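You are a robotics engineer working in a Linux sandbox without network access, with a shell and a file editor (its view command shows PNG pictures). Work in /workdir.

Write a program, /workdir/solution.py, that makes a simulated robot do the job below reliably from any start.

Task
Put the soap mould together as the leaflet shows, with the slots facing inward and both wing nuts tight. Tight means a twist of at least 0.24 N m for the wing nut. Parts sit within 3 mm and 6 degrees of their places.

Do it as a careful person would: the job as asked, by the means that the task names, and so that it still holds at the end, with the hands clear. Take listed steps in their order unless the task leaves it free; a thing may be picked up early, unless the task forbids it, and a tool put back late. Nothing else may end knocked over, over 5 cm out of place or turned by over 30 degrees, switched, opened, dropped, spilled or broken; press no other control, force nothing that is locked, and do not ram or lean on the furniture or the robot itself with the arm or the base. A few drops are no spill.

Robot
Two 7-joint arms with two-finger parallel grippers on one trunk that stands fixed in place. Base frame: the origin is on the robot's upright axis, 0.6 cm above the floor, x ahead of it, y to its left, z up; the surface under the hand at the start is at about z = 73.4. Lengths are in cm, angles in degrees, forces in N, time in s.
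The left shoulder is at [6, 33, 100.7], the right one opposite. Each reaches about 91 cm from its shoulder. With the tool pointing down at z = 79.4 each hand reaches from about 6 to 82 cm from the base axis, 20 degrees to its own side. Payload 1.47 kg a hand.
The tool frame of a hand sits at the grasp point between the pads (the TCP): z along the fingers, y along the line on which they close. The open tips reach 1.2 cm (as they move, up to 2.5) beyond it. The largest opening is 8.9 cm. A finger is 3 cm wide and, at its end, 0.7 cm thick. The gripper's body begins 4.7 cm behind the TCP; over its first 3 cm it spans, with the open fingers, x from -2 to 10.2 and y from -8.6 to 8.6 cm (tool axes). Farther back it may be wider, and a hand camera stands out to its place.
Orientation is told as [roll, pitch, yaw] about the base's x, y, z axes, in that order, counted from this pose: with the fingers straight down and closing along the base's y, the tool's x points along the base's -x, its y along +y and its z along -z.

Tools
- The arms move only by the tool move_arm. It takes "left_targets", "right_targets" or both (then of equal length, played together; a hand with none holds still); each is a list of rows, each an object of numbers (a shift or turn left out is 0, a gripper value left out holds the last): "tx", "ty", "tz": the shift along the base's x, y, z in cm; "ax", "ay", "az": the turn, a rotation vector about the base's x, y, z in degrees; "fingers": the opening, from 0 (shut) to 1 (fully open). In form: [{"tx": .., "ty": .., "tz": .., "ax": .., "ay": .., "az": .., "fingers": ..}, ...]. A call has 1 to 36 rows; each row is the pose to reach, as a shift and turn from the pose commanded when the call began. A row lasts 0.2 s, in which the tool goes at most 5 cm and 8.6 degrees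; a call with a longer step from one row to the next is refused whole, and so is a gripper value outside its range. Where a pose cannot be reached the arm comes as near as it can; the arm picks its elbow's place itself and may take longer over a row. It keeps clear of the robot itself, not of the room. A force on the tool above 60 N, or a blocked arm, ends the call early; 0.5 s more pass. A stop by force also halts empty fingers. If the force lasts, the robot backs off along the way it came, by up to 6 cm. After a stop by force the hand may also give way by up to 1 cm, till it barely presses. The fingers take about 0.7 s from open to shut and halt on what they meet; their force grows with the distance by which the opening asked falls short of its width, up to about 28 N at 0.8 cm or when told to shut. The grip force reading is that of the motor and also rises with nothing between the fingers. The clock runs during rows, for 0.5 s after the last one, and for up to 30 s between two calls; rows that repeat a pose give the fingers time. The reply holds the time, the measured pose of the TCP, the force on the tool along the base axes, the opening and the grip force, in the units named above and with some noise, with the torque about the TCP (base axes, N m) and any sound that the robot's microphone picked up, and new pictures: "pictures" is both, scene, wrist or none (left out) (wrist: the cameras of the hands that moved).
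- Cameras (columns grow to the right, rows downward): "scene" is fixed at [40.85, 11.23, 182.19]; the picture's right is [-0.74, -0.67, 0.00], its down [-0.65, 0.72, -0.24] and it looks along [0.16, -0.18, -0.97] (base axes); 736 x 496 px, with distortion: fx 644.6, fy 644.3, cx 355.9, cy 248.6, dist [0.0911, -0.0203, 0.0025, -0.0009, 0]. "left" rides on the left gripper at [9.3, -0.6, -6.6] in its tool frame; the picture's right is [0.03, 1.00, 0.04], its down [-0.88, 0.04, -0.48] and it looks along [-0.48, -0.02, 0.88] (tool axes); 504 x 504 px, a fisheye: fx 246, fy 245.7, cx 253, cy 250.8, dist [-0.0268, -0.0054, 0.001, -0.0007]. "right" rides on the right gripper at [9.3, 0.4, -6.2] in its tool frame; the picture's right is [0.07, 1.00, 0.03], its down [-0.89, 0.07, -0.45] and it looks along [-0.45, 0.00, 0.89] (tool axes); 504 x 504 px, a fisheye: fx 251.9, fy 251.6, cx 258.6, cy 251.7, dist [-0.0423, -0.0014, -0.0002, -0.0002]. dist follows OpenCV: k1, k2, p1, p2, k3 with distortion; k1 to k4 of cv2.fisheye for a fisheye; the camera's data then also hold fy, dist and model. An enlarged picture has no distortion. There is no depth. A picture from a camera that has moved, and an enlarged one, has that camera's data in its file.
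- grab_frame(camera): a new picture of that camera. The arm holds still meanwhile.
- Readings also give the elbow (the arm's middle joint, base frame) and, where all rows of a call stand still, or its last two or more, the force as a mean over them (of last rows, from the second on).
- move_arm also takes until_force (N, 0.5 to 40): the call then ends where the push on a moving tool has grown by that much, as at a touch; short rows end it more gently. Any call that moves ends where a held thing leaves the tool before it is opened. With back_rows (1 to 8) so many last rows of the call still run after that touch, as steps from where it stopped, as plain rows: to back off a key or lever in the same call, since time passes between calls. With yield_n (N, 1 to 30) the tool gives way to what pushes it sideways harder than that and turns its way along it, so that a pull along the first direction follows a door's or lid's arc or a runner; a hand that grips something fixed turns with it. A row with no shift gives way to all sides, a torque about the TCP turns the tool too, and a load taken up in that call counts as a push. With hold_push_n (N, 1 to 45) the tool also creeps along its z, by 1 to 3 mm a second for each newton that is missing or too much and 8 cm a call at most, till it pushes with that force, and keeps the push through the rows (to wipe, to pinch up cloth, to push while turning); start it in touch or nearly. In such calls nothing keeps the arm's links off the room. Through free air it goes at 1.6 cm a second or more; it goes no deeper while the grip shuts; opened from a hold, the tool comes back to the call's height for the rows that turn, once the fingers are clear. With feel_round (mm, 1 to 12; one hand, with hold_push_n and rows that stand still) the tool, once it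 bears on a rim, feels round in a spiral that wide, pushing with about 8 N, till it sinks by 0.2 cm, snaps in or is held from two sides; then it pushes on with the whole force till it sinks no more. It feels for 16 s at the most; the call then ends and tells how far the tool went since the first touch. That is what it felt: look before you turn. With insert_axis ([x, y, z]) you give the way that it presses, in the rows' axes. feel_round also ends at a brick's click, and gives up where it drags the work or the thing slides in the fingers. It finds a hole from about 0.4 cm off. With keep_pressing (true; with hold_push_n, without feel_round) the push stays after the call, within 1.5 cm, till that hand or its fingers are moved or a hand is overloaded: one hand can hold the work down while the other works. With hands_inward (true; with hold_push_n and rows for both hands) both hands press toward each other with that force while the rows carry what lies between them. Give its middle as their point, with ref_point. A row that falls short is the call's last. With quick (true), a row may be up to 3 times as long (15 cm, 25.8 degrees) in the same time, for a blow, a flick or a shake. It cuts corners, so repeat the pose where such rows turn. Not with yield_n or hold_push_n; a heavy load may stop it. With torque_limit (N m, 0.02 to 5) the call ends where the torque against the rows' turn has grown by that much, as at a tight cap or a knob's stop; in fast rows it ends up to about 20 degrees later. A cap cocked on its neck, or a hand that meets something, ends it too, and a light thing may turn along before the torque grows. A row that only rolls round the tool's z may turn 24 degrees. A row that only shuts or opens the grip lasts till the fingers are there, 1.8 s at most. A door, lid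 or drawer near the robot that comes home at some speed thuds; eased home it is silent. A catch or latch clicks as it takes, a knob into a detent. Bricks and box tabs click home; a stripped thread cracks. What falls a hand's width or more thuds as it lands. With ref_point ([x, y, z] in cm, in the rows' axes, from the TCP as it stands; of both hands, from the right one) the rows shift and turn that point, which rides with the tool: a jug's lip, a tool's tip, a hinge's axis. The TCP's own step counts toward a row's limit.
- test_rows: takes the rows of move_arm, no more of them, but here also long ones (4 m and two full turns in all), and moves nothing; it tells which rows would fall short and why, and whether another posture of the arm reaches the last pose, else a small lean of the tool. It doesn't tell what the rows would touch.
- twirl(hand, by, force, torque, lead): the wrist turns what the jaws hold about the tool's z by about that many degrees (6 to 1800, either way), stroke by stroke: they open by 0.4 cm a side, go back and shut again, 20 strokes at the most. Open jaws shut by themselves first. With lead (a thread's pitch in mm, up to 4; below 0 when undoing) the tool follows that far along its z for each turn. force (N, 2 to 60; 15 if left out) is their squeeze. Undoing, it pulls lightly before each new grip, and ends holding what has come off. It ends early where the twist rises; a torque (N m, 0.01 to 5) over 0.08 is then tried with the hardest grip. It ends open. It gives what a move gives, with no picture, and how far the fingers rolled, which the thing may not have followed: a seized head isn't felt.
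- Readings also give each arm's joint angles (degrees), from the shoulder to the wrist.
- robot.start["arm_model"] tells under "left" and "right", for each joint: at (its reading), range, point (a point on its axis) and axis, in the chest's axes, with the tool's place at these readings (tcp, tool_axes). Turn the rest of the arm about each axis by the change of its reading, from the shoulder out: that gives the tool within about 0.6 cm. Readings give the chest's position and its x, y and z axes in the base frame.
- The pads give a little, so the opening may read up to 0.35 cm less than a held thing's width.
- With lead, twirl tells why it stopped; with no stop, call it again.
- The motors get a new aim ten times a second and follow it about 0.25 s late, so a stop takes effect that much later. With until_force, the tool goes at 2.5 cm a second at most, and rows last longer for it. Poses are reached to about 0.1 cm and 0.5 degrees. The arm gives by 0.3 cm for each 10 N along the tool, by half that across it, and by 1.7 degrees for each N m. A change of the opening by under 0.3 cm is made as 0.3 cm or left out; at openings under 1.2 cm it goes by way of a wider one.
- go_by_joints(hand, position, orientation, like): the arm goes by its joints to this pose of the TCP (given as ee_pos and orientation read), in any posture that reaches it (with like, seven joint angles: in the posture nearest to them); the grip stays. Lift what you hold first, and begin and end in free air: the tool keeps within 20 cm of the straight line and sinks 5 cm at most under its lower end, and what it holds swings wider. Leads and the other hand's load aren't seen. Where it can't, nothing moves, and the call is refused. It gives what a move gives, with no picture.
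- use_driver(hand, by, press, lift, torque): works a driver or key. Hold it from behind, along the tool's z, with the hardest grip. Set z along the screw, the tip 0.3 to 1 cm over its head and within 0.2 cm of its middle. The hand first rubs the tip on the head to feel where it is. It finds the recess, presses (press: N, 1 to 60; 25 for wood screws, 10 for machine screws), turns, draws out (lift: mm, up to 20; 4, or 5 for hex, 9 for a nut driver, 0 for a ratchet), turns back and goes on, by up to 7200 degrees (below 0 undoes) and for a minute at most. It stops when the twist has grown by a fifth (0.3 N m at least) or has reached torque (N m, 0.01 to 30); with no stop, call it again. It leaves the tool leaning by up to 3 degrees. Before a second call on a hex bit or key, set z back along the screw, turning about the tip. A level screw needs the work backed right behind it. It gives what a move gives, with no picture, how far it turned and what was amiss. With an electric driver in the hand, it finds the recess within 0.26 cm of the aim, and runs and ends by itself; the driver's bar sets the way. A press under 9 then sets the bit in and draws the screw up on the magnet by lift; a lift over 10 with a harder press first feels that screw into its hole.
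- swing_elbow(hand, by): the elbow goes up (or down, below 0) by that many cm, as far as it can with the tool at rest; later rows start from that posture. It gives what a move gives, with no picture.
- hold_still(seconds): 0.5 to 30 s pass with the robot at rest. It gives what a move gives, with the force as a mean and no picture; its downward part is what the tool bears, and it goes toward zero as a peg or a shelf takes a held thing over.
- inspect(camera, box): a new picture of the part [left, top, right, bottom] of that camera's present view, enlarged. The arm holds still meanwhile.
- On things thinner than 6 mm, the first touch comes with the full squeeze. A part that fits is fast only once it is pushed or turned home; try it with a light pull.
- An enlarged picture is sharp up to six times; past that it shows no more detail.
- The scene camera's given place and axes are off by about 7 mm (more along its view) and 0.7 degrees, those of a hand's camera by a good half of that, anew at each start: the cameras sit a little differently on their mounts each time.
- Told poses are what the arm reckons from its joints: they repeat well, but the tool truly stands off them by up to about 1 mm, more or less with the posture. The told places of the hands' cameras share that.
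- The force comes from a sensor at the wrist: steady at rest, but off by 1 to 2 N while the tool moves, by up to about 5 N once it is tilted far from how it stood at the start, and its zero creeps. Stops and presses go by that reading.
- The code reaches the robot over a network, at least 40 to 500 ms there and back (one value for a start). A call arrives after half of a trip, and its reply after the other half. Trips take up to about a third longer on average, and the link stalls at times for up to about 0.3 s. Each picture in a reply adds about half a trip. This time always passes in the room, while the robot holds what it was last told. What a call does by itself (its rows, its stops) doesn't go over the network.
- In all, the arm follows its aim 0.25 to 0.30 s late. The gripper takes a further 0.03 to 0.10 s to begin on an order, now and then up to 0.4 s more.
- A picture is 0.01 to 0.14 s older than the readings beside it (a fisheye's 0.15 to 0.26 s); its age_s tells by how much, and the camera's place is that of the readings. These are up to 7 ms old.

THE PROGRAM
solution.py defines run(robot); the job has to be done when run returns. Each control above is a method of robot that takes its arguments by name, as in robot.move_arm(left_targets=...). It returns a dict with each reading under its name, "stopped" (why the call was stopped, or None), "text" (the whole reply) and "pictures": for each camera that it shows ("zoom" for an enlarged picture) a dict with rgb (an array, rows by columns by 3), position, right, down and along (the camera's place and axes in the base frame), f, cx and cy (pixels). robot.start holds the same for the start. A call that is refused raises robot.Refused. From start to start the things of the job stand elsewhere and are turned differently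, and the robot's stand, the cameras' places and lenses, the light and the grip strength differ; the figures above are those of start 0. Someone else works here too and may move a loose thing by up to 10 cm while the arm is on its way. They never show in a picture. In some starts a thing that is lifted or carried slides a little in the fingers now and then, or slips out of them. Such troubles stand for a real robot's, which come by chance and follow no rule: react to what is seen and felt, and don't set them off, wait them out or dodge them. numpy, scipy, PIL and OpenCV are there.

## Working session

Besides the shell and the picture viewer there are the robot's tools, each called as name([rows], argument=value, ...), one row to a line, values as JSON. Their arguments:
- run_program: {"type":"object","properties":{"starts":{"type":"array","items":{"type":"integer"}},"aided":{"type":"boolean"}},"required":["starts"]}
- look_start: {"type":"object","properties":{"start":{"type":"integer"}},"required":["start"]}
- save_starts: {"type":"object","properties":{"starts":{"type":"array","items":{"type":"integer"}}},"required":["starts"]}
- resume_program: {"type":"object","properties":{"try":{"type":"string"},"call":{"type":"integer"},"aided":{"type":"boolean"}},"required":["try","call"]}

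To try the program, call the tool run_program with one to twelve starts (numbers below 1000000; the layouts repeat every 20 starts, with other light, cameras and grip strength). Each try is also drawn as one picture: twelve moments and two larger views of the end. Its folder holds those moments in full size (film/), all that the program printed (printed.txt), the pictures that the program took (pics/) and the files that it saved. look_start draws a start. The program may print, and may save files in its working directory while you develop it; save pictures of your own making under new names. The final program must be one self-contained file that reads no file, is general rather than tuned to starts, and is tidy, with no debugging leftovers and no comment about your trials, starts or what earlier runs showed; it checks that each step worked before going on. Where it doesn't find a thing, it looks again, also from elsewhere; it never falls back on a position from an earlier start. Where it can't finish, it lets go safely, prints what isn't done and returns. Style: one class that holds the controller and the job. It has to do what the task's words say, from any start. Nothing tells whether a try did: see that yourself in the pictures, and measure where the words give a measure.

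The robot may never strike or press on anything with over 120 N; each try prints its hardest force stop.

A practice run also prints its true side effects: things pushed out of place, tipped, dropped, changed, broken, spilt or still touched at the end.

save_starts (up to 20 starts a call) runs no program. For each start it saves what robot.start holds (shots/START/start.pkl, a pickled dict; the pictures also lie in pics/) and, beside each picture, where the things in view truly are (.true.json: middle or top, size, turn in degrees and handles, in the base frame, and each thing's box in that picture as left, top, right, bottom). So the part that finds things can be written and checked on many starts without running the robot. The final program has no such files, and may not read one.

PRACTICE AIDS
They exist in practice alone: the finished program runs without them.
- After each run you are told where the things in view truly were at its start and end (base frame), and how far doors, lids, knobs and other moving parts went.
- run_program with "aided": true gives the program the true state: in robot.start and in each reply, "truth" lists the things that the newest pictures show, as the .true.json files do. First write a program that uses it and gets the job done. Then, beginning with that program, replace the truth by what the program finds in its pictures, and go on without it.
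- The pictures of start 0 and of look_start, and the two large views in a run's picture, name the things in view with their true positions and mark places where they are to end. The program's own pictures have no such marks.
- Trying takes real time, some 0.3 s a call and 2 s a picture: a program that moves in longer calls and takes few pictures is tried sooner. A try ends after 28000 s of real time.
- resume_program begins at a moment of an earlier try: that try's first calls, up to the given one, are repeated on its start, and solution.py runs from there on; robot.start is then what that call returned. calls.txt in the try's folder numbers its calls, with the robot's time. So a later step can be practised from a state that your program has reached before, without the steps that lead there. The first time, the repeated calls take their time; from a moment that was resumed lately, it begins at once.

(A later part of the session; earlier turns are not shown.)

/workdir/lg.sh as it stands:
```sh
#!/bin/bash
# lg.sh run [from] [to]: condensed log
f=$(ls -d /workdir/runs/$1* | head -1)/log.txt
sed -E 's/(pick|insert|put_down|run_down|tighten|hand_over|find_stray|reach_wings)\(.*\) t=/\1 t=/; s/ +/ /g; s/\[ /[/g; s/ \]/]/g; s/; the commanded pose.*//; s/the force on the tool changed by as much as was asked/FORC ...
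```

View /workdir/runs/023_start9/film.png

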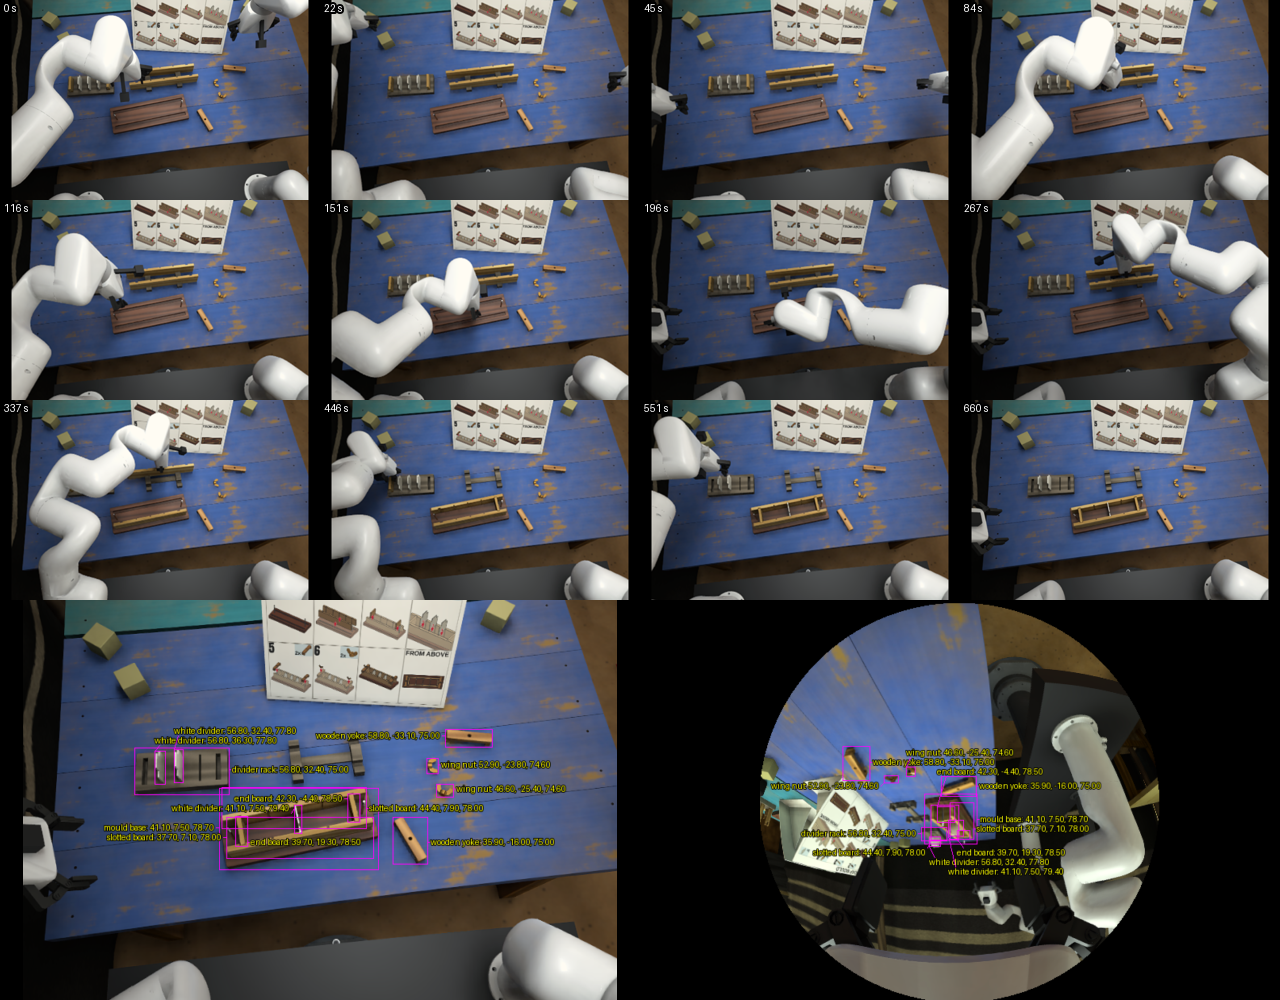

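```bash
cd /workdir && for s in 9 2 5; do echo == $s; ./lg.sh 023_start$s | grep -B5 -A14 -m1 "held thing left" | cut -c1-190; done
```

```text
== 9
103: place(divider) t=517 call=253
104: choose -> [divider<[56.75 32.28 74.52][.2 -.1 89.2]> plan(left w0 pt[. . 6.] at<[56.77 32.27 82.24][-.1 . 179.2]> to<[41.69 1.71 83.75][-.2 . -174.]> seat 1 cost .01
105: pick t=517 call=253
106: saw v82 plate rack 3 .69/1 moved [-. .02 .06] [.2 -.1 .1] TRUE [.06 .12 -.1]
107: set_fingers -> .27 
108: ! 263 stopped in row 7 (left hand): the held thing left the tool
109: MISHAP it slipped out of the fingers
110: find_again(divider<[56.77 32.24 77.49][.1 . 89.3]>) t=535 call=264
111: find_stray t=558 call=276
112: saw v88 plate rack 2 .73/1 moved [.05 .04 -.03] [-. -. -.1] TRUE [.1 .07 -.01]
113: NOT SEEN v88 divider 1 .29/30 moved [. . .] [. . .] TRUE [.02 .16 -3.08]
114: find_stray -> False 
115: NOT SEEN v90 divider 1 .00/0 moved [. . .] [. . .] TRUE [.02 .16 -3.08]
116: NOT SEEN v92 divider 1 .00/0 moved [. . .] [. . .] TRUE [.02 .16 -3.08]
117: NOT SEEN v94 divider 1 .34/1 moved [. . .] [. . .] TRUE [.02 .16 -3.08]
118: NOT SEEN v96 divider 1 .00/0 moved [. . .] [. . .] TRUE [.02 .16 -3.08]
119: NOT SEEN v98 divider 1 .00/0 moved [. . .] [. . .] TRUE [.02 .16 -3.08]
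120: NOT SEEN v100 divider 1 .00/0 moved [. . .] [. . .] TRUE [.02 .16 -3.08]
121: NOT SEEN v102 divider 1 .00/0 moved [. . .] [. . .] TRUE [.02 .16 -3.08]
122: NOT SEEN v104 divider 1 .00/0 moved [. . .] [. . .] TRUE [.02 .16 -3.08]
== 2
119: place(divider) t=544 call=282
120: choose -> [divider<[63.01 41.02 74.81][.2 -.2 104.9]> plan(left w0 pt[. . 6.] at<[63.03 41. 82.2][-.2 . -165.1]> to<[45.24 27.3 83.71][-.1 -.2 178.1]> seat 2 cost .0
121: pick t=544 call=282
122: saw v91 plate rack 2 .69/1 moved [.03 -.02 .07] [.2 -.1 .2] TRUE [.04 -.09 -.02]
123: set_fingers -> .28 
124: ! 291 stopped in row 6 (left hand): the held thing left the tool
125: MISHAP it slipped out of the fingers
126: find_again(divider<[63.1 41.05 77.32][-.1 -.6 105.1]>) t=559 call=292
127: find_stray t=584 call=306
128: saw v97 plate rack 1 .75/1 moved [.04 -.01 -.04] [-.9 -.3 .1] TRUE [.06 -.12 .09]
129: saw v97 divider 1 .39/29 moved [6.56 4.37 1.12] [86. -25.5 25.1] TRUE [1.83 -2.43 -3.18]
130: find_stray -> True 
131: choose -> [divider<[57.17 46.24 78.51][88.5 -33. 105.3]> plan(left w0 pt[. 2.3 .8] at<[58.41 44.36 81.81][-33. . -164.7]> ~ right w0 pt[. . 6.] at<[44.91 27.31 84.14
132: pick t=584 call=306
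133: NOT SEEN v99 divider 1 .08/2 moved [. . .] [. . .] TRUE [1.83 -2.43 -3.18]
134: confirm -> False 
135: MISHAP it is not where it was
136: find_again(divider<[57.17 46.24 78.51][88.5 -33. 105.3]>) t=608 call=312
137: find_stray t=634 call=326
138: saw v105 plate rack 1 .75/1 moved [.03 -.01 -.06] [-.5 -.1 -.] TRUE [.06 -.15 .11]
== 5
127: place(divider) t=532 call=284
128: choose -> [divider<[50.79 35.49 74.51][.2 -. 90.2]> plan(left w0 pt[. . 6.] at<[50.8 35.49 82.19][-. . -179.8]> to<[44.73 10.59 83.74][. -.1 -159.5]> seat 2 cost .04
129: pick t=532 call=284
130: saw v95 plate rack 2 .67/1 moved [.02 -.04 .05] [.1 . .] TRUE [-.03 -. -.14]
131: set_fingers -> .27 
132: ! 293 stopped in row 8 (left hand): the held thing left the tool
133: MISHAP it slipped out of the fingers
134: find_again(divider<[50.79 35.48 77.7][-.1 .2 90.6]>) t=547 call=294
135: find_stray t=572 call=309
136: saw v101 plate rack 1 .65/1 moved [-.01 . .02] [-.2 -.1 .1] TRUE [-.02 .01 -.11]
137: NOT SEEN v101 divider 1 .28/27 moved [. . .] [. . .] TRUE [.11 .01 -3.26]
138: find_stray -> False 
139: saw v103 divider 1 .36/1 moved [10.01 .68 -3.75] [.1 -.3 -.7] TRUE [.89 -9.97 .52]
140: choose -> [divider<[50.01 45.47 73.91][-. -.1 89.9]> plan(left w0 pt[. . 6.] at<[50.01 45.46 81.59][-.1 . 179.9]> to<[44.74 10.6 83.74][. -.3 -159.5]> seat 2 cost .0
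141: pick t=590 call=314
142: NOT SEEN v105 divider 1 .10/2 moved [. . .] [. . .] TRUE [.89 -9.97 .53]
143: confirm -> False 
144: MISHAP it is not where it was
145: find_again(divider<[50.01 45.47 73.91][-. -. 89.9]>) t=606 call=321
146: find_stray t=631 call=336
```

```bash
cd /workdir && cat src/c_view.py
```

```text
# ---------------------------------------------------------------- pictures

MOUNT_SPREAD = np.array([0.4, 0.4, 0.4, 0.45, 0.45, 0.45])
STANCE_SPREAD = np.array([0.04, 0.04, 0.04, 0.06, 0.06, 0.06])
SEARCH_CELL, CHART_CELL = 0.2, 0.5


def camera_pose(picture):
    u, _, vt = np.linalg.svd(np.c_[picture["right"], picture["down"], picture["along"]])
    return pose(picture["position"], u @ vt)


def make_lens(picture):
    return Record(size=np.array(np.shape(picture["rgb"])[1::-1]), centre=np.array([picture["cx"], picture["cy"]]),
                  focal=np.array([picture["f"], picture.get("fy", picture["f"])]),
                  fisheye=picture["dist"] if picture.get("model") == "fisheye" else None)


def make_stance(told, rig, blinds):
    """Where a hand's camera stood: its told pose, the arm's error there, and what blocked its sight."""
    return Record(told=told, mount=rig.mount, blue=rig.blue, slack=np.zeros(6), blinds=blinds)


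def make_view(picture, stance):
    rgb = np.asarray(picture["rgb"], np.float32)
    return Record(lens=make_lens(picture), stance=stance, tones=np.log(cv2.GaussianBlur(rgb, (0, 0), 0.7) + 25))


def stances_of(views):
    return list({id(view.stance): view.stance for view in views}.values())


def eye_of(stance):
    return nudged(stance.told, stance.mount + stance.slack)


def project(lens, eye, points):
    """Pixels of points in the base frame, for a camera at that pose."""
    local = (points - eye[:3, 3]) @ eye[:3, :3]
    if lens.fisheye is None:
        gain = 1 / np.maximum(local[..., 2], 1e-3)
    else:
        radius = np.maximum(norm(local[..., :2]), 1e-9)
        theta = np.minimum(np.arctan2(radius, local[..., 2]), 1.3)
        gain = theta * np.polyval(np.r_[lens.fisheye[::-1], 1], theta ** 2) / radius
    return local[..., :2] * gain[..., None] * lens.focal + lens.centre


def shows(lens, pixels):
    inside = ((pixels > 4) & (pixels < lens.size - 5)).all(-1)
    return inside if lens.fisheye is None else inside & (norm(pixels - lens.centre) < 0.48 * lens.size[0])


def box_round(lens, eye, points):
    """The box of a fisheye picture whose undistorted enlargement just holds the points."""
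    local = carry(inverse(eye), points)
    flat = (local[:, :2] / np.maximum(local[:, 2:], 1e-3)).clip(-1.1, 1.1)
    centre, half = (flat.min(0) + flat.max(0)) / 2, max(0.53 * np.ptp(flat, axis=0).max(), 0.17)
    square = np.array([(*(centre + offset), 1) for offset in product(both(half), repeat=2)])
    pixels = project(lens, np.eye(4), square).clip(0, lens.size - 1)
    return [float(edge) for edge in (max(pixels[:2, 0]), max(pixels[::2, 1]), min(pixels[2:, 0]), min(pixels[1::2, 1]))]


def sample(image, pixels):
    pixels = np.clip(pixels, -1e4, 1e4).astype(np.float32)
    return cv2.remap(image, pixels[..., 0], pixels[..., 1], cv2.INTER_LINEAR, borderMode=cv2.BORDER_REPLICATE)


def facing(thing, eye):
    """Which of a thing's edge points would be drawn as seen from a point, were nothing in the way."""
    edges = edges_of(thing.kind)
    rays = inward(thing, eye) - edges.points
    faces = (edges.normals * rays[:, None]).sum(2) > 0
    return np.where(faces.all(1), (edges.aspects * rays).sum(1) > 0, faces.any(1))


def outline(view, thing, scenery, spacing=6.0):
    """Points and tangents, in the model's axes, of the thing's edges that a view shows, so many pixels apart."""
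    edges, eye = edges_of(thing.kind), eye_of(view.stance)
    index = np.flatnonzero(facing(thing, eye[:3, 3]))
    pixels = project(view.lens, eye, outward(thing, edges.points[index]))
    ahead = project(view.lens, eye, outward(thing, edges.points[index] + EDGE_STEP * edges.tangents[index]))
    index = index[shows(view.lens, pixels) & (edges.rank[index] < norm(ahead - pixels) / spacing)]
    screens = [(other, -0.012) for other in [thing] + without(scenery, thing)]
    for other, margin in screens + [(blind, 0.1) for blind in view.stance.blinds]:
        if len(index):
            index = index[~hides(other, outward(thing, edges.points[index]), eye[:3, 3], margin)]
    return edges.points[index], edges.tangents[index]


def parallax(view, thing, frame):
    """How far, across the lines of sight, a thing's corners would seem to move if it took another pose."""
    eye, places = eye_of(view.stance)[:3, 3], corners([thing])
    return norm(np.cross(corners([moved(thing, frame)]) - places, unit(places - eye))).mean()


def make_match(view, thing, scenery, doubt):
    """The picture edges that lie near a thing's edges, which may be off by about so many cm."""
    points, tangents = outline(view, thing, scenery)
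    if not len(points):
        return None
    eye, places = eye_of(view.stance), outward(thing, points)
    pixels = project(view.lens, eye, places)
    along = unit(project(view.lens, eye, outward(thing, points + 0.01 * tangents)) - pixels)
    normals = along[:, ::-1] * [1, -1]
    sigma = np.clip(doubt * view.lens.focal[0] / np.median(norm(places - eye[:3, 3])), 0.9, 40)
    offsets = np.arange(-int(2.5 * sigma) - 4, int(2.5 * sigma) + 5)
    lines = pixels[:, None] + offsets[:, None] * normals[:, None]
    profiles = np.array([sample(view.tones, lines + k * along[:, None]) for k in (-3, -1.5, 0, 1.5, 3)])
    slopes = gaussian_filter1d(profiles, 0.7, axis=2, order=1, mode="nearest")
    slope, drift = norm(slopes.mean(0)), norm(slopes[0] + slopes[1] - slopes[3] - slopes[4]) / 4
    before, here, after = slope[:, :-2], slope[:, 1:-1], slope[:, 2:]
    peaks = np.where((here >= before) & (here > after), here - 0.5 * drift[:, 1:-1], 0).clip(0)
    tops = offsets[1:-1] + np.clip(0.5 * (before - after) / np.minimum(before - 2 * here + after, -1e-9), -0.5, 0.5)
    best = np.argsort(-peaks, axis=1)[:, :6]
    peaks = np.take_along_axis(peaks, best, 1)
    return Record(view=view, thing=thing, points=points, pixels=pixels, normals=normals, sigma=sigma,
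                  offsets=np.take_along_axis(tops, best, 1), strengths=peaks ** 2 / (peaks ** 2 + 0.05 ** 2))


def residuals(match, eye):
    """For a match's points: their places, how far off their picture edges they are, weights and gradients."""
    places = outward(match.thing, match.points)
    probes = project(match.view.lens, eye, places + 1e-3 * np.eye(4, 3, -1)[:, None])
    probes = ((probes - match.pixels) * match.normals).sum(2)
    errors = probes[0][:, None] - match.offsets
    votes = match.strengths * np.exp(-0.5 * (errors / match.sigma) ** 2)
    total, match.support, match.gradients = votes.sum(1), votes.max(1), (probes[1:] - probes[0]).T / 1e-3
    weights = total / (total + 0.3) / (2 * match.sigma) ** 2
    return places, (votes * errors).sum(1) / (total + 1e-9), weights, match.gradients


def support_of(matches):
    """From 0 to 1: how well edges are borne out, on the whole and across the direction in which they are least."""
    ways = np.vstack([np.eye(3)] + [unit(match.gradients) for match in matches])
    support = np.concatenate([np.zeros(3)] + [match.support for match in matches])
    support[:3] = support.mean()
    least = np.linalg.eigvals(np.linalg.solve(ways.T @ ways, ways.T @ (ways * support[:, None]))).real.min()
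    return np.sqrt(support.mean() * max(least, 0)) * min(1, len(support) / 30)


def leverage(frame, places, gradients):
    """How residuals change with a step of the frame that their points ride on."""
    gradients, arms = gradients @ frame[:3, :3], (places - frame[:3, 3]) @ frame[:3, :3]
    return np.c_[gradients, np.radians(np.cross(arms, gradients))]


def group(things, spread, frame=None):
    """Things that move as one, by about this spread of shifts and turns along the frame's axes."""
    frame = pose(middle(things[0])) if frame is None else frame
    return Record(things=things, spread=np.asarray(spread, float), frame=frame, step=np.zeros(6))


def fit(views, groups, scenery, doubt, cameras=(), rescale=False):
    """Moves the groups till their edges lie on the views' edges, and tells how well they then do.

    Corrections of cameras, given with their spreads, are found along with that, and the things' size, if asked.
    """
    stances, growth = stances_of(views), np.zeros(1)
    unknowns = [(each.step, each.spread) for each in groups] + list(cameras) + [(growth, [0.05])] * rescale
    slots = {id(values): 6 * k + np.arange(len(values)) for k, (values, _) in enumerate(unknowns)}
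    prior = np.concatenate([spread for _, spread in unknowns]) ** -2.0
    things = [(thing, each) for each in groups for thing in each.things]
    scenery = without(scenery, *(thing for thing, _ in things)) + [thing for thing, _ in things]
    for sigma in np.geomspace(doubt, 0.02, 2 + int(np.log(doubt / 0.02) / 0.6)):
        matches = [(make_match(view, thing, scenery, sigma), each) for view in views for thing, each in things]
        matches = [(match, each) for match, each in matches if match]
        for _ in range(5):
            normal, pull = np.diag(prior), prior * np.concatenate([values for values, _ in unknowns])
            eyes = {id(stance): eye_of(stance) for stance in stances}
            for match, each in matches:
                stance = match.view.stance
                places, errors, weights, gradients = residuals(match, eyes[id(stance)])
                of_eye = -leverage(eyes[id(stance)], places, gradients)
                of_size = (gradients * (places - each.frame[:3, 3])).sum(1, keepdims=True)
                parts = [(slots[id(values)], columns) for values, columns in
                         ((each.step, leverage(each.frame, places, gradients)), (stance.mount, of_eye),
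                          (stance.slack, of_eye), (growth, of_size)) if id(values) in slots]
                index, jacobian = np.concatenate([p[0] for p in parts]), np.hstack([p[1] for p in parts])
                normal[np.ix_(index, index)] += jacobian.T @ (jacobian * weights[:, None])
                pull[index] += jacobian.T @ (weights * errors)
            steps = -1.3 * np.linalg.solve(normal, pull)
            for values, _ in unknowns:
                values += steps[slots[id(values)]]
            factor = 1 + steps[-1] if rescale else 1
            for each in groups:
                before, each.frame = inverse(each.frame), nudged(each.frame, steps[slots[id(each.step)]])
                for thing in each.things:
                    local = before @ thing.frame
                    thing.frame = each.frame @ pose(local[:3, 3] * factor, local[:3, :3])
                    thing.scale *= factor
    return support_of([match for match, _ in matches])


def from_above(view, xs, ys, height):
    """The view's tones on a level grid, and which cells it shows."""
    grid = np.stack(np.meshgrid(xs, ys, [height], indexing="ij"), -1)[:, :, 0]
    pixels = project(view.lens, eye_of(view.stance), grid)
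    return sample(view.tones, pixels), shows(view.lens, pixels)


def edge_maps(view, xs, ys, height):
    """For twelve directions: how much each cell of a level grid looks like an edge across that direction."""
    tones, shown = from_above(view, xs, ys, height)
    tones = cv2.GaussianBlur(tones, (0, 0), 0.6)
    dx, dy = np.gradient(tones, axis=(0, 1))
    xx, xy, yy = (cv2.GaussianBlur((a * b).sum(2), (0, 0), 0.8) for a, b in ((dx, dx), (dx, dy), (dy, dy)))
    sharpness = np.hypot(xx - yy, 2 * xy)
    strength, direction = shown * sharpness / (xx + yy + 0.06 ** 2), np.arctan2(2 * xy, xx - yy)
    return np.array([strength * np.cos(direction - k * np.pi / 6).clip(0) ** 2 for k in range(12)], np.float32)


def standing_out(maps):
    return np.array([each - 0.7 * cv2.blur(each, (13, 13)) for each in maps])


def sketch(view, things):
    """A view like this one that shows nothing but the edges of known things."""
    lines = np.zeros(view.tones.shape, np.float32)
    for thing in things:
        points = outward(thing, outline(view, thing, things, 0.1)[0])
        columns, rows = np.round(project(view.lens, eye_of(view.stance), points)).astype(int).T
        lines[rows, columns] = 4
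    return Record(lens=view.lens, stance=view.stance, tones=cv2.GaussianBlur(lines, (0, 0), 1.2))


def top_edges(thing, things, steepest):
    """Places and tangents, in no order, of a thing's edges that show from well above."""
    edges = edges_of(thing.kind)
    places, along = outward(thing, edges.points), edges.tangents @ thing.frame[:3, :3].T
    index = np.flatnonzero(facing(thing, middle(thing) + 300 * Z) & (np.abs(along[:, 2]) < steepest))
    for other, side in product(things, (X, -X, Y, -Y)):
        index = index[~hides(other, places[index], middle(thing) + 300 * Z + 120 * side)]
    return np.c_[places, along][index[np.argsort(edges.rank[index])]]


def stamp(edges, yaw):
    """The direction and the cell that each edge point falls on after a turn about the vertical."""
    ways = np.round((heading(edges[:, 3:]) + 90 + yaw) / 15) % 12
    return np.c_[ways, np.round(edges[:, :3] @ turn(Z, yaw)[:2].T / SEARCH_CELL)].astype(int).tolist()


def search_grid(centre, half, radius):
    """The lines of a square grid with a rim for things of that radius, the rim's cells and the square's."""
    rim, size = int(radius / SEARCH_CELL) + 2, int(2 * half / SEARCH_CELL)
    xs, ys = (start - half + SEARCH_CELL * np.arange(-rim, size + rim) for start in centre[:2])
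    return xs, ys, rim, size


def search(view, things, centre, half, sweep, count):
    """The likeliest shifts and turns over the table for things that are given standing at x = y = 0."""
    edges = np.vstack([top_edges(thing, things, 0.5)[:120 // len(things) + 10] for thing in things])
    levels = np.round((edges[:, 2] - edges[:, 2].max()) / 0.5) * 0.5 + edges[:, 2].max() - 0.05
    radius = norm(edges[:, :2]).max()
    xs, ys, rim, size = search_grid(centre, half, radius)
    maps = {level: standing_out(edge_maps(view, xs, ys, level)) for level in set(levels)}
    best, best_turn = np.full((size, size), -1e9, np.float32), np.zeros((size, size))
    for yaw in np.arange(0, sweep, min(8.0, np.degrees(0.4 / radius))):
        total = np.zeros((size, size), np.float32)
        for level, (way, i, j) in zip(levels, stamp(edges, yaw)):
            total += maps[level][way, rim + i:rim + i + size, rim + j:rim + j + size]
        best_turn[total > best] = yaw
        np.maximum(best, total, out=best)
    peaks = np.argwhere(best == maximum_filter(best, 9))
    peaks = peaks[np.argsort(-best[tuple(peaks.T)])[:count]]
    return [pose((xs[i + rim], ys[j + rim], 0), turn(Z, best_turn[i, j])) for i, j in peaks]


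def search_in_space(views, tilted, known, centre, half):
    """Copies of a thing at the shifts, turns and heights where edges that no known thing explains fit it best.

    The thing is given in many tilts, each touching the table at x = y = 0. The likeliest copies come first.
    """
    xs, ys, rim, size = search_grid(centre, half, 1.1 * tilted[0].shape.radius)
    table, sketches = corners(tilted[:1])[:, 2].min(), [sketch(view, known) for view in views]
    space = np.zeros((12, 50, len(xs), len(ys)), np.int16)
    for level in range(27):
        fresh = [edge_maps(view, xs, ys, table + level / 2) * (1 - 1.3 * edge_maps(drawn, xs, ys, table + level / 2)).clip(0.2)
                 for view, drawn in zip(views, sketches)]
        space[:, level] = 100 * standing_out(np.mean(fresh, axis=0))
    found = []
    for thing in tilted:
        edges = top_edges(thing, [thing], 0.8)
        worth, edges = len(edges) ** 0.3, edges[:50]
        levels = np.round(2 * (edges[:, 2] - table)).astype(int).clip(0, 33).tolist()
        for yaw in np.arange(0, 360, min(12.0, np.degrees(0.6 / norm(edges[:, :2]).max()))):
            total = np.zeros((9, size, size), np.int16)
            for level, (way, i, j) in zip(levels, stamp(edges, yaw)):
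                total += space[way, level:level + 17:2, rim + i:rim + i + size, rim + j:rim + j + size]
            lift, i, j = np.unravel_index(total.argmax(), total.shape)
            frame = pose((xs[i + rim], ys[j + rim], lift), turn(Z, yaw)) @ thing.frame
            found.append((worth * total[lift, i, j] / len(edges), moved(thing, frame)))
    return [thing for _, thing in sorted(found, key=lambda each: -each[0])]


def blueness(tones):
    return tones[..., 2:] - tones[..., :2]


def is_table(view, tones):
    """Which tones have about the blue that the table has for this view's camera."""
    return (blueness(tones) > np.maximum(view.stance.blue - (0.2, 0.15), (0.05, 0.02))).all(-1)


def tones_at(view, points, scenery):
    """The view's tones at points, and which of the points it shows."""
    eye = eye_of(view.stance)
    pixels = project(view.lens, eye, points)
    shown = shows(view.lens, pixels)
    for other in scenery + view.stance.blinds:
        shown &= ~hides(other, points, eye[:3, 3])
    return sample(view.tones, pixels[None])[0], shown


def solidity(views, things, scenery):
    """The share of the things' bodies in place of which the views show no table."""
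    points = np.vstack([outward(thing, filling_of(thing.kind)) for thing in things])
    seen = np.concatenate([~is_table(view, tones[shown]) for view in views
                           for tones, shown in [tones_at(view, points, without(scenery, *things))]])
    return seen.sum() / max(1, len(seen))


def face_slots(views, board, scenery):
    """Turns a board's model round if the views show the slots' notches on its other side."""
    slots = np.array([0, *both(DIVIDER_X), *both(END_X)])
    points = [(x + aside, y, BOARD_HEIGHT) for y, aside, x in product(both(0.4), (0, -1.1, 1.1), slots)]
    contrast = np.zeros(2)
    for view in views:
        tones, shown = tones_at(view, outward(board, points), without(scenery, board))
        tones = tones.reshape(2, 3, -1, 3)
        contrast += norm(tones[:, :1] - tones[:, 1:]).min(1) @ shown.reshape(6, -1).all(0)
    if contrast[0] > contrast[1]:
        board.frame = board.frame @ pose(rotation=turn(Z, 180))


def morphed(mask, operation, size):
    return cv2.morphologyEx(mask.astype(np.uint8), operation, np.ones((size, size), np.uint8))


def biggest_patch(mask):
    """The convex outline of the biggest patch in a mask, as a contour."""
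    contours = cv2.findContours(mask, cv2.RETR_EXTERNAL, cv2.CHAIN_APPROX_SIMPLE)[0]
    if not contours:
        raise RuntimeError("the table and the leaflet are not in sight")
    return cv2.approxPolyDP(cv2.convexHull(max(contours, key=cv2.contourArea)), 3, True)[:, 0]


def chart_of(views, table):
    """A map of the table: its outline, the leaflet's, and how much bare table lies round each cell."""
    xs, ys = np.arange(10, 108, CHART_CELL), np.arange(-76, 76, CHART_CELL)
    bare, white, inside = np.zeros((3, len(xs), len(ys)), np.uint8)
    for view in views:
        tones, shown = from_above(view, xs, ys, table)
        blue = shown & is_table(view, tones)
        if blue.any():
            bare |= blue
            white |= shown & (np.ptp(tones, axis=2) < 0.27) & (tones.mean(2) > np.median(tones[blue].mean(1)) + 0.1)
    white = morphed(morphed(white, cv2.MORPH_CLOSE, 5) > bare, cv2.MORPH_OPEN, 13)
    bare = morphed(morphed(bare, cv2.MORPH_OPEN, 5), cv2.MORPH_CLOSE, 11)
    edge = biggest_patch(bare)
    cv2.fillConvexPoly(inside, edge, 1)
    room = cv2.distanceTransform(np.pad(bare & inside, 1), cv2.DIST_L2, 3)[1:-1, 1:-1] * CHART_CELL
    edge, leaflet = (np.c_[xs[cells[:, 1]], ys[cells[:, 0]]] for cells in (edge, biggest_patch(white & inside)))
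    return Record(xs=xs, ys=ys, room=room, edge=edge.astype(np.float32), leaflet=leaflet)


def leaflet_on(chart, table):
    """A wedge round the leaflet, which leans back from the front edge of the white patch."""
    a, b = side_of(chart.leaflet, -X, 38)
    half, height = norm(b - a) / 2 + 1, 29.5
    wedge = [(x, y, z) for x, z in ((-0.3, 0), (0.42 * height, height), (22, 0)) for y in both(half)]
    return make_thing("leaflet", pose((*(a + b) / 2, table), turn(Z, heading(b - a) - 90)), shape=make_shape([wedge]))


def wall_beside(chart, table):
    """A slab for the wall that runs past the table's left end, a good hand's width from it."""
    a, b = side_of(chart.edge, Y, 50)
    slab = block((-90, 50), (9, 29), (0, 80))
    return make_thing("wall", pose((*(a + b) / 2, table), turn(Z, heading(b - a))), shape=make_shape([slab]))


def side_of(outline, way, length):
    """The ends, from left to right as seen from within, of an outline's side that faces this way and is about so long."""
    along = np.cross(way, Z)[:2]
    ends = max(zip(outline, np.roll(outline, 1, 0)),
               key=lambda ends: min(abs((ends[0] - ends[1]) @ along), length) + (ends[0] + ends[1]) @ way[:2] / 2)
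    return sorted(ends, key=lambda end: end @ along)
```

View /workdir/runs/023_start13/film.png

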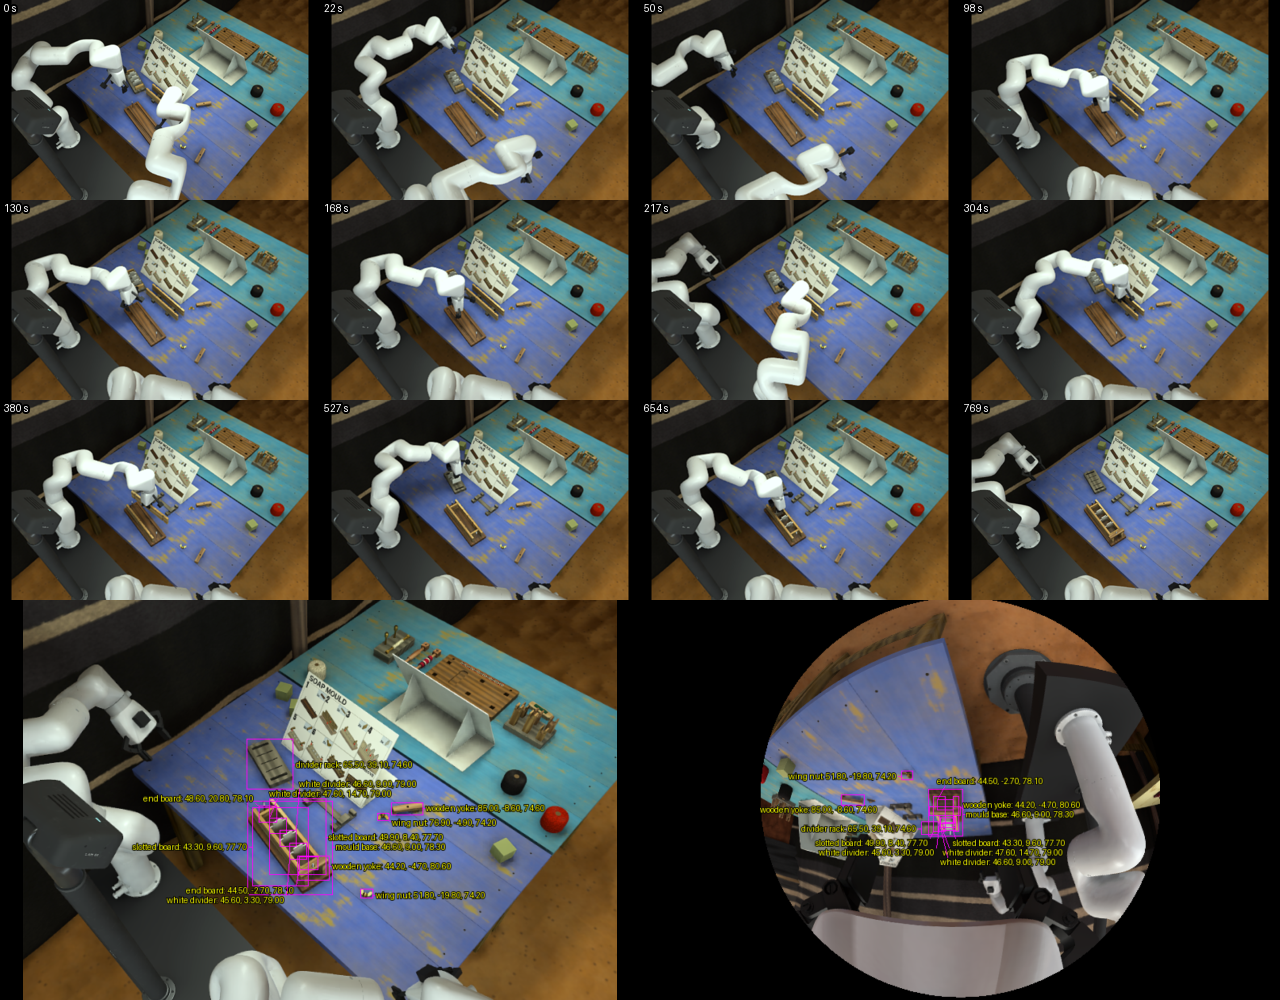

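```bash
cd /workdir && ./lg.sh 023_start14 | tail -62 | cut -c1-210; ls runs/023_start13 runs/023_start13/film | tr '\n' ' '
```

```text
174: lower -> .00072 entry .00 short -.20 F [-.7 -.7 1.2] off [.01 .02] [-.18 -.04 .06]
175: set_fingers -> 5.39 
176: choose -> [wing nut<[56.03 -27.79 73.82][. . 179.8]> plan(right w0 pt[. . 1.7] at<[56.03 -27.79 76.81][. . -90.2]> to<[51.44 -9.5 85.22][-. -.3 -81.3]> seat 0 cost .
177: pick t=738 call=397
178: saw v124 wing nut 1 .67/1 moved [-.05 .08 .] [-.4 .2 -.1] TRUE [-.07 -.03 -.08]
179: set_fingers -> 3.71 
180: insert t=755 call=407
181: saw v127 base 10 .59/1 moved [-.03 -.05 .02] [. -.2 .4] TRUE [-.06 -.1 -.05]
182: saw v128 wing nut 1 .68/2 moved [-.05 -.02 .01] [-.1 -. -.2] TRUE [-.12 -. -.09]
183: ! 417 stopped in row 15 (right hand): FORCE
184: play short <[51.53 -9.7 84.94][.1 -.1 -80.6]> at <[51.55 -9.75 85.74][.1 -.2 -80.5]> [-.1 -.1 1.] [2.3 17.1 26.3 116.3 -10.2 48.7 -65.2]
185: lower -> .603 entry 1.28 short -.20 F [-.1 -.1 1.] off [-.06 .01] [.03 -.11 -.12]
186: set_fingers -> 4.55 
187: saw v130 base 11 .55/1 moved [.05 -.08 .08] [-.4 -.5 -.2] TRUE [-.11 -.09 -.12]
188: seated? [v129 v130 v131] .62 [-. -.03 .03] [-1.3 .3 .2] TRUE [-.03 -.05 -.07]
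189: place(wing nut) t=778 call=426
190: choose -> [wing nut<[85.9 -22.13 74.58][90. -. -14.1]> drag(right <[84.47 -22.87 77.86][20. . -104.1]> [-5.82 1.46 .])] 
191: drag(wing nut<[85.9 -22.13 74.58][90. -. -14.1]>, drag(right <[84.47 -22.87 77.86][20. . -104.1]> [-5.82 1.46 .])) t=778 call=426
192: ! 430 stopped in row 23 (right hand): FORCE
193: play short <[84.47 -22.87 77.06][20. . -104.1]> at <[84.54 -22.9 77.52][20.2 .2 -104.2]> [-1. . 1.7] [4.1 73.5 13.6 39.2 -25.7 50.8 -56.5]
194: play short <[78.72 -21.44 77.52][20.2 .2 -104.2]> at <[79.59 -21.7 76.21][20.7 .2 -104.2]> [2.4 -.6 4.8] [2.7 58.4 11.5 69.4 -29.5 36.4 -47.3]
195: find_again(wing nut<[80.08 -20.67 74.58][90. -. -14.1]>) t=814 call=432
196: find_stray t=836 call=445
197: saw v137 wing nut 1 .71/27 moved [5.9 -.09 -.02] [-2. -1.5 21.2] TRUE [-.11 -.09 -.01]
198: find_stray -> True 
199: choose -> [wing nut<[85.8 -22.09 74.48][88.2 -21.2 -15.3]> drag(right <[84.37 -22.8 77.89][20. . -105.3]> [-5.79 1.58 .])] 
200: drag(wing nut<[85.8 -22.09 74.48][88.2 -21.2 -15.3]>, drag(right <[84.37 -22.8 77.89][20. . -105.3]> [-5.79 1.58 .])) t=836 call=445
201: ! 450 stopped in row 23 (right hand): FORCE
202: play short <[84.37 -22.8 77.09][20. . -105.3]> at <[84.45 -22.85 77.56][19.9 .1 -105.3]> [-.8 .4 1.4] [6.2 73.3 8.5 38.8 -20.2 50.9 -56.9]
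203: play short <[78.66 -21.27 77.56][19.9 .1 -105.3]> at <[79.59 -21.49 76.2][20.6 .1 -105.3]> [2.3 -.7 5.8] [6.2 58.2 6.5 69.1 -23.7 36. -48.8]
204: find_again(wing nut<[80.02 -20.5 74.48][88.2 -21.2 -15.3]>) t=887 call=452
205: find_stray t=910 call=466
206: saw v143 wing nut 1 .70/27 moved [5.5 -2.09 -.09] [1.7 .3 -3.9] TRUE [-.12 -.04 -.03]
207: find_stray -> True 
208: choose -> [wing nut<[85.7 -22.03 74.53][89.8 -17.3 -15.1]> drag(right <[84.27 -22.75 77.81][20. . -105.1]> [-5.79 1.56 .])] 
209: drag(wing nut<[85.7 -22.03 74.53][89.8 -17.3 -15.1]>, drag(right <[84.27 -22.75 77.81][20. . -105.1]> [-5.79 1.56 .])) t=910 call=466
210: ! 471 stopped in row 23 (right hand): FORCE
211: play short <[84.27 -22.75 77.01][20. . -105.1]> at <[84.29 -22.78 77.52][20. -.3 -105.2]> [-.7 .7 1.1] [7.2 72.5 5.7 40.1 -17.7 50.3 -57.5]
212: play short <[78.5 -21.22 77.52][20. -.3 -105.2]> at <[79.39 -21.47 76.2][20.5 -.1 -105.4]> [2.4 -.6 5.2] [8. 57.7 3.9 69.9 -20.7 35.4 -49.9]
213: find_again(wing nut<[79.91 -20.47 74.53][89.8 -17.3 -15.1]>) t=963 call=473
214: find_stray t=986 call=487
215: saw v149 wing nut 1 .72/25 moved [5.66 -1.8 .01] [-.5 4.1 179.9] TRUE [-.14 -.05 -.04]
216: find_stray -> True 
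217: choose -> [wing nut<[85.64 -22.03 74.49][-87.4 17.3 164.5]> drag(right <[84.19 -22.73 77.82][20. . -105.5]> [-5.78 1.6 .])] 
218: drag(wing nut<[85.64 -22.03 74.49][-87.4 17.3 164.5]>, drag(right <[84.19 -22.73 77.82][20. . -105.5]> [-5.78 1.6 .])) t=986 call=487
219: ! 492 stopped in row 22 (right hand): FORCE
220: play short <[84.19 -22.73 77.02][20. . -105.5]> at <[84.2 -22.74 77.53][19.9 -.1 -105.4]> [-1. .8 1.4] [7.7 71.9 4.3 41.3 -15.9 49.6 -57.7]
221: play short <[78.42 -21.14 77.53][19.9 -.1 -105.4]> at <[79.19 -21.34 76.19][20.5 .1 -105.5]> [1.8 -.1 5.1] [9. 57.2 2.4 70.7 -18.9 34.9 -50.6]
222: find_again(wing nut<[79.85 -20.43 74.49][-87.4 17.3 164.5]>) t=1038 call=494
223: find_stray t=1061 call=508
224: saw v155 wing nut 1 .70/27 moved [-5.64 1.75 -.09] [1. .1 -1.] TRUE [-.14 -.09 -.06]
225: find_stray -> True 
226: Traceback (most recent call last):
227: File "solution.py", line 2074, in g
228: try: r=f(self,*a,**k)
229: ~^^^^^^^^^^^^^
230: File "solution.py", line 1669, in choose
231: raise RuntimeError(f"no {kind} can be taken")
232:RuntimeError: no wing nut can be taken
233:
234: stand_down() t=1061 call=508
235: set_fingers -> 8.89 
runs/023_start13: calls.txt dump.pkl film film.png log.txt pics printed.txt solution.py state_110.pkl state_143.pkl state_172.pkl state_199.pkl state_228.pkl state_256.pkl state_284.pkl state_312.pkl state_353.pkl state_357.pkl  runs/023_start13/film: 00_0s.png 01_22s.png 02_50s.png 03_98s.png 04_130s.png 05_168s.png 06_217s.png 07_304s.png 08_380s.png 09_527s.png 10_654s.png 11_769s.png 
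```

```bash
cd /workdir && ./lg.sh 023_start8 | grep -B6 -A7 "MISHAP" | cut -c1-170; echo; ./lg.sh 023_start19 | sed -n '/fasten/,$p' | cut -c1-200 | grep -v set_fingers | head -70
```

```text
69: choose -> [end board<[60.79 25.11 75.12][. -. 89.1]> plan(left w0 pt[. -2.15 4.35] at<[62.91 25.07 81.18][-. . 179.1]> to<[49.48 -7.1 82.71][-. . -164.]> seat 0 cost 
70: pick t=385 call=178
71: saw v55 plate rack 6 .64/1 moved [-.09 .1 .02] [.2 .1 .2] TRUE [.08 .01 -.03]
72: set_fingers -> 1 
73: insert t=416 call=190
74: ! 191 stopped in row 11 (left hand): the held thing left the tool
75: MISHAP it slipped out of the fingers
76: find_again(end board<[52.33 4.45 86.53][-.2 -. 99.7]>) t=421 call=193
77: find_stray t=446 call=210
78: saw v61 base 3 .67/1 moved [.01 -.04 -.13] [-.1 -.1 .] 
79: saw v61 board rack 1 .64/1 moved [.09 .02 -.04] [.1 . -.3] 
80: saw v61 end board 1 .61/2 moved [4.57 -14.51 -12.1] [-. -.4 -7.4] 
81: find_stray -> True 
82: choose -> [end board<[65.9 11.4 74.47][-.2 -.4 92.3]> plan(left w0 pt[. 2.15 4.35] at<[63.77 11.28 80.53][-.4 . -177.7]> to<[45.45 -8.25 82.6][-.1 -.1 -164.]> seat 0 
--
108: saw v81 plate rack 4 .67/1 moved [. .01 .07] [.2 . -.] TRUE [.04 -.06 -.08]
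109: set_fingers -> .28 
110: insert t=556 call=274
111: saw v84 base 5 .65/1 moved [-. .09 -.13] [-.1 -. -.1] TRUE [-.04 . .08]
112: saw v85 divider 1 .67/2 moved [-.01 .04 -.04] [-.2 -.1 .2] TRUE [.01 -. -.05]
113: ! 284 stopped in row 14 (left hand): the held thing left the tool
114: MISHAP it slipped out of the fingers
115: find_again(divider<[44.26 3.58 81.02][.1 .1 105.7]>) t=571 call=285
116: find_stray t=592 call=297
117: saw v91 base 5 .63/1 moved [.04 -.04 -.13] [. -. -.1] TRUE [-.07 -.04 .08]
118: saw v91 board rack 1 .60/1 moved [-.01 -.03 -.09] [.3 .1 .1] TRUE [-.01 -.08 .08]
119: saw v91 divider 1 .63/30 moved [.41 -.03 -4.33] [4.6 -.4 -179.5] TRUE [-.02 -.21 -.03]
120: find_stray -> True 
121: choose -> [divider<[44.18 3.97 76.69][.2 2.8 -73.8]> plan(left w0 pt[. . 6.] at<[44.27 3.61 84.33][2.8 . 16.2]> to<[44.28 3.64 84.22][. .2 15.9]> seat 0 cost .01)] 
--
232: set_fingers -> 5.4 
233: choose -> [wing nut<[56.02 -34.07 74.53][. -. -30.1]> plan(right w0 pt[. . 1.7] at<[56.02 -34.07 77.52][. . -120.1]> to<[40.44 16.94 85.93][-.1 .3 -74.]> seat 1 cost
234: pick t=988 call=517
235: saw v157 wing nut 1 .70/1 moved [.02 .22 .05] [.7 .1 -.1] TRUE [-.04 .01 -.04]
236: set_fingers -> 3.72 
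237: insert t=1006 call=527
238: MISHAP it twisted in the fingers
239: ! 533 stopped in row 29 (right hand): FORCE
240: play short <[56. -26. 76.6][-.1 .8 -75.4]> at <[55.98 -25.97 76.77][. .9 -75.6]> [.5 -.3 -.1] [-1.6 24.9 9.4 120.5 -5.4 35. -93.]
241: set_fingers -> 4.76 
242: find_again(wing nut<[55.98 -25.96 73.74][.5 . 14.4]>) t=1037 call=535
243: find_stray t=1060 call=550
244: saw v163 wing nut 1 .71/2 moved [-.51 .29 .76] [-.2 .6 138.9] TRUE [-.01 .02 .03]
245: find_stray -> True 

206: fasten() t=975 call=471
207: reach_wings t=987 call=474
208: saw v144 base 12 .57/1 moved [-.04 -.01 -.02] [.1 -. .2] TRUE [-.03 -.02 .13]
209: reach_wings t=1007 call=482
210: saw v146 base 12 .53/1 moved [-.04 -. .02] [.4 -.1 -.4] TRUE [-.07 .03 .1]
212: run_down t=1030 call=492
234: ! 538 stopped in row 3 (left hand): the torque grew by the amount asked
235: play short <[57.56 19.79 86.56][-.4 -.2 90.2]> at <[57.55 19.87 86.6][. .6 -146.1]> [.4 .8 .7] [-118.2 -28.1 126.8 110.2 26.9 54.8 29.9]
236: tighten t=1123 call=538
240: nudge 12 j7 -28 twist .090 other -.000 [-.5 .1 1.] [.8 .6 -.3]
241: nudge 12 j7 -17 twist .119 other -.010 [.3 2.3 .8] [.3 -.3 -.2]
242: nudge 12 j7 -7 twist .180 other -.010 [.7 .6 .8] [.1 -1.1 -.1]
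243: nudge 12 j7 5 twist .270 other -.020 [.7 2.4 .4] [. -1.2 .]
244: nudge 12 j7 15 twist .380 other .009 [1.8 2.4 .9] [-.9 -2.1 .3]
245: nudge 3 j7 18 twist .379 other -.000 [2. 2.5 .7] [-.9 -2.3 .1]
246: nudge 3 j7 21 twist .415 other -.011 [2.4 2.4 1.4] [-1.1 -2.1 .]
247: nudge -2 j7 20 twist -.018 other .020 [.1 1.7 .6] [1.1 -2.3 -.3]
248: tighten -> True 
250: run_down t=1145 call=552
272: ! 596 stopped in row 3 (right hand): the torque grew by the amount asked
273: play short <[59.43 -7.46 86.56][-. . 115.]> at <[59.42 -7.44 86.55][. .1 -96.7]> [.4 .5 -.3] [9.9 30.4 19. 94.4 -11.3 57.1 -50.7]
274: tighten t=1230 call=596
277: ! 601 stopped in row 1 (right hand): the force on the tool passed its limit at 60 N (the readings are from after the stop)
278: play short <[59.46 -7.48 86.57][.1 . -86.9]> at <[59.49 -7.52 86.58][.1 .3 -86.9]> [.5 -.4 -.1] [8.3 30.6 20.8 94.5 -12.2 57. -60.]
280: ! 602 None stops so far: 1, the hardest at 60 N
281: nudge 12 j7 -49 twist -.030 other -.049 [.9 .2 -.3] [-1.2 1.4 1.7]
282: ! 603 None stops so far: 1, the hardest at 60 N
283: nudge 12 j7 -37 twist -.031 other -.058 [1. -.2 -.3] [-1. .7 .3]
284: ! 604 None stops so far: 1, the hardest at 60 N
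285: nudge 12 j7 -26 twist -.020 other -.002 [.1 -.7 .1] [-.8 .9 4.2]
286: ! 605 None stops so far: 1, the hardest at 60 N
287: nudge 12 j7 -15 twist .029 other -.032 [.4 -.6 -.5] [-.7 1.1 3.5]
288: ! 606 None stops so far: 1, the hardest at 60 N
289: nudge 12 j7 -4 twist .230 other -.040 [. -.8 -.4] [.9 .6 .2]
290: ! 607 None stops so far: 1, the hardest at 60 N
291: nudge 12 j7 7 twist .297 other .003 [.2 -.8 .7] [.6 1.3 .1]
292: ! 608 None stops so far: 1, the hardest at 60 N
293: nudge 6 j7 13 twist .438 other .052 [-1.4 -1.4 1.9] [1.8 1.1 .4]
294: ! 609 None stops so far: 1, the hardest at 60 N
295: nudge -2 j7 12 twist -.199 other -.070 [1.4 .1 -.4] [-1.7 .7 2.]
296: tighten -> True 
297: stand_down() t=1251 call=609
298: ! 610 None stops so far: 1, the hardest at 60 N
300: ! 611 None stops so far: 1, the hardest at 60 N
301: ! 612 None stops so far: 1, the hardest at 60 N
303: ! 613 None stops so far: 1, the hardest at 60 N
304: ! 614 None stops so far: 1, the hardest at 60 N
305: ! 615 None stops so far: 1, the hardest at 60 N
306: ! 616 None stops so far: 1, the hardest at 60 N
307: ! 617 None stops so far: 1, the hardest at 60 N
```

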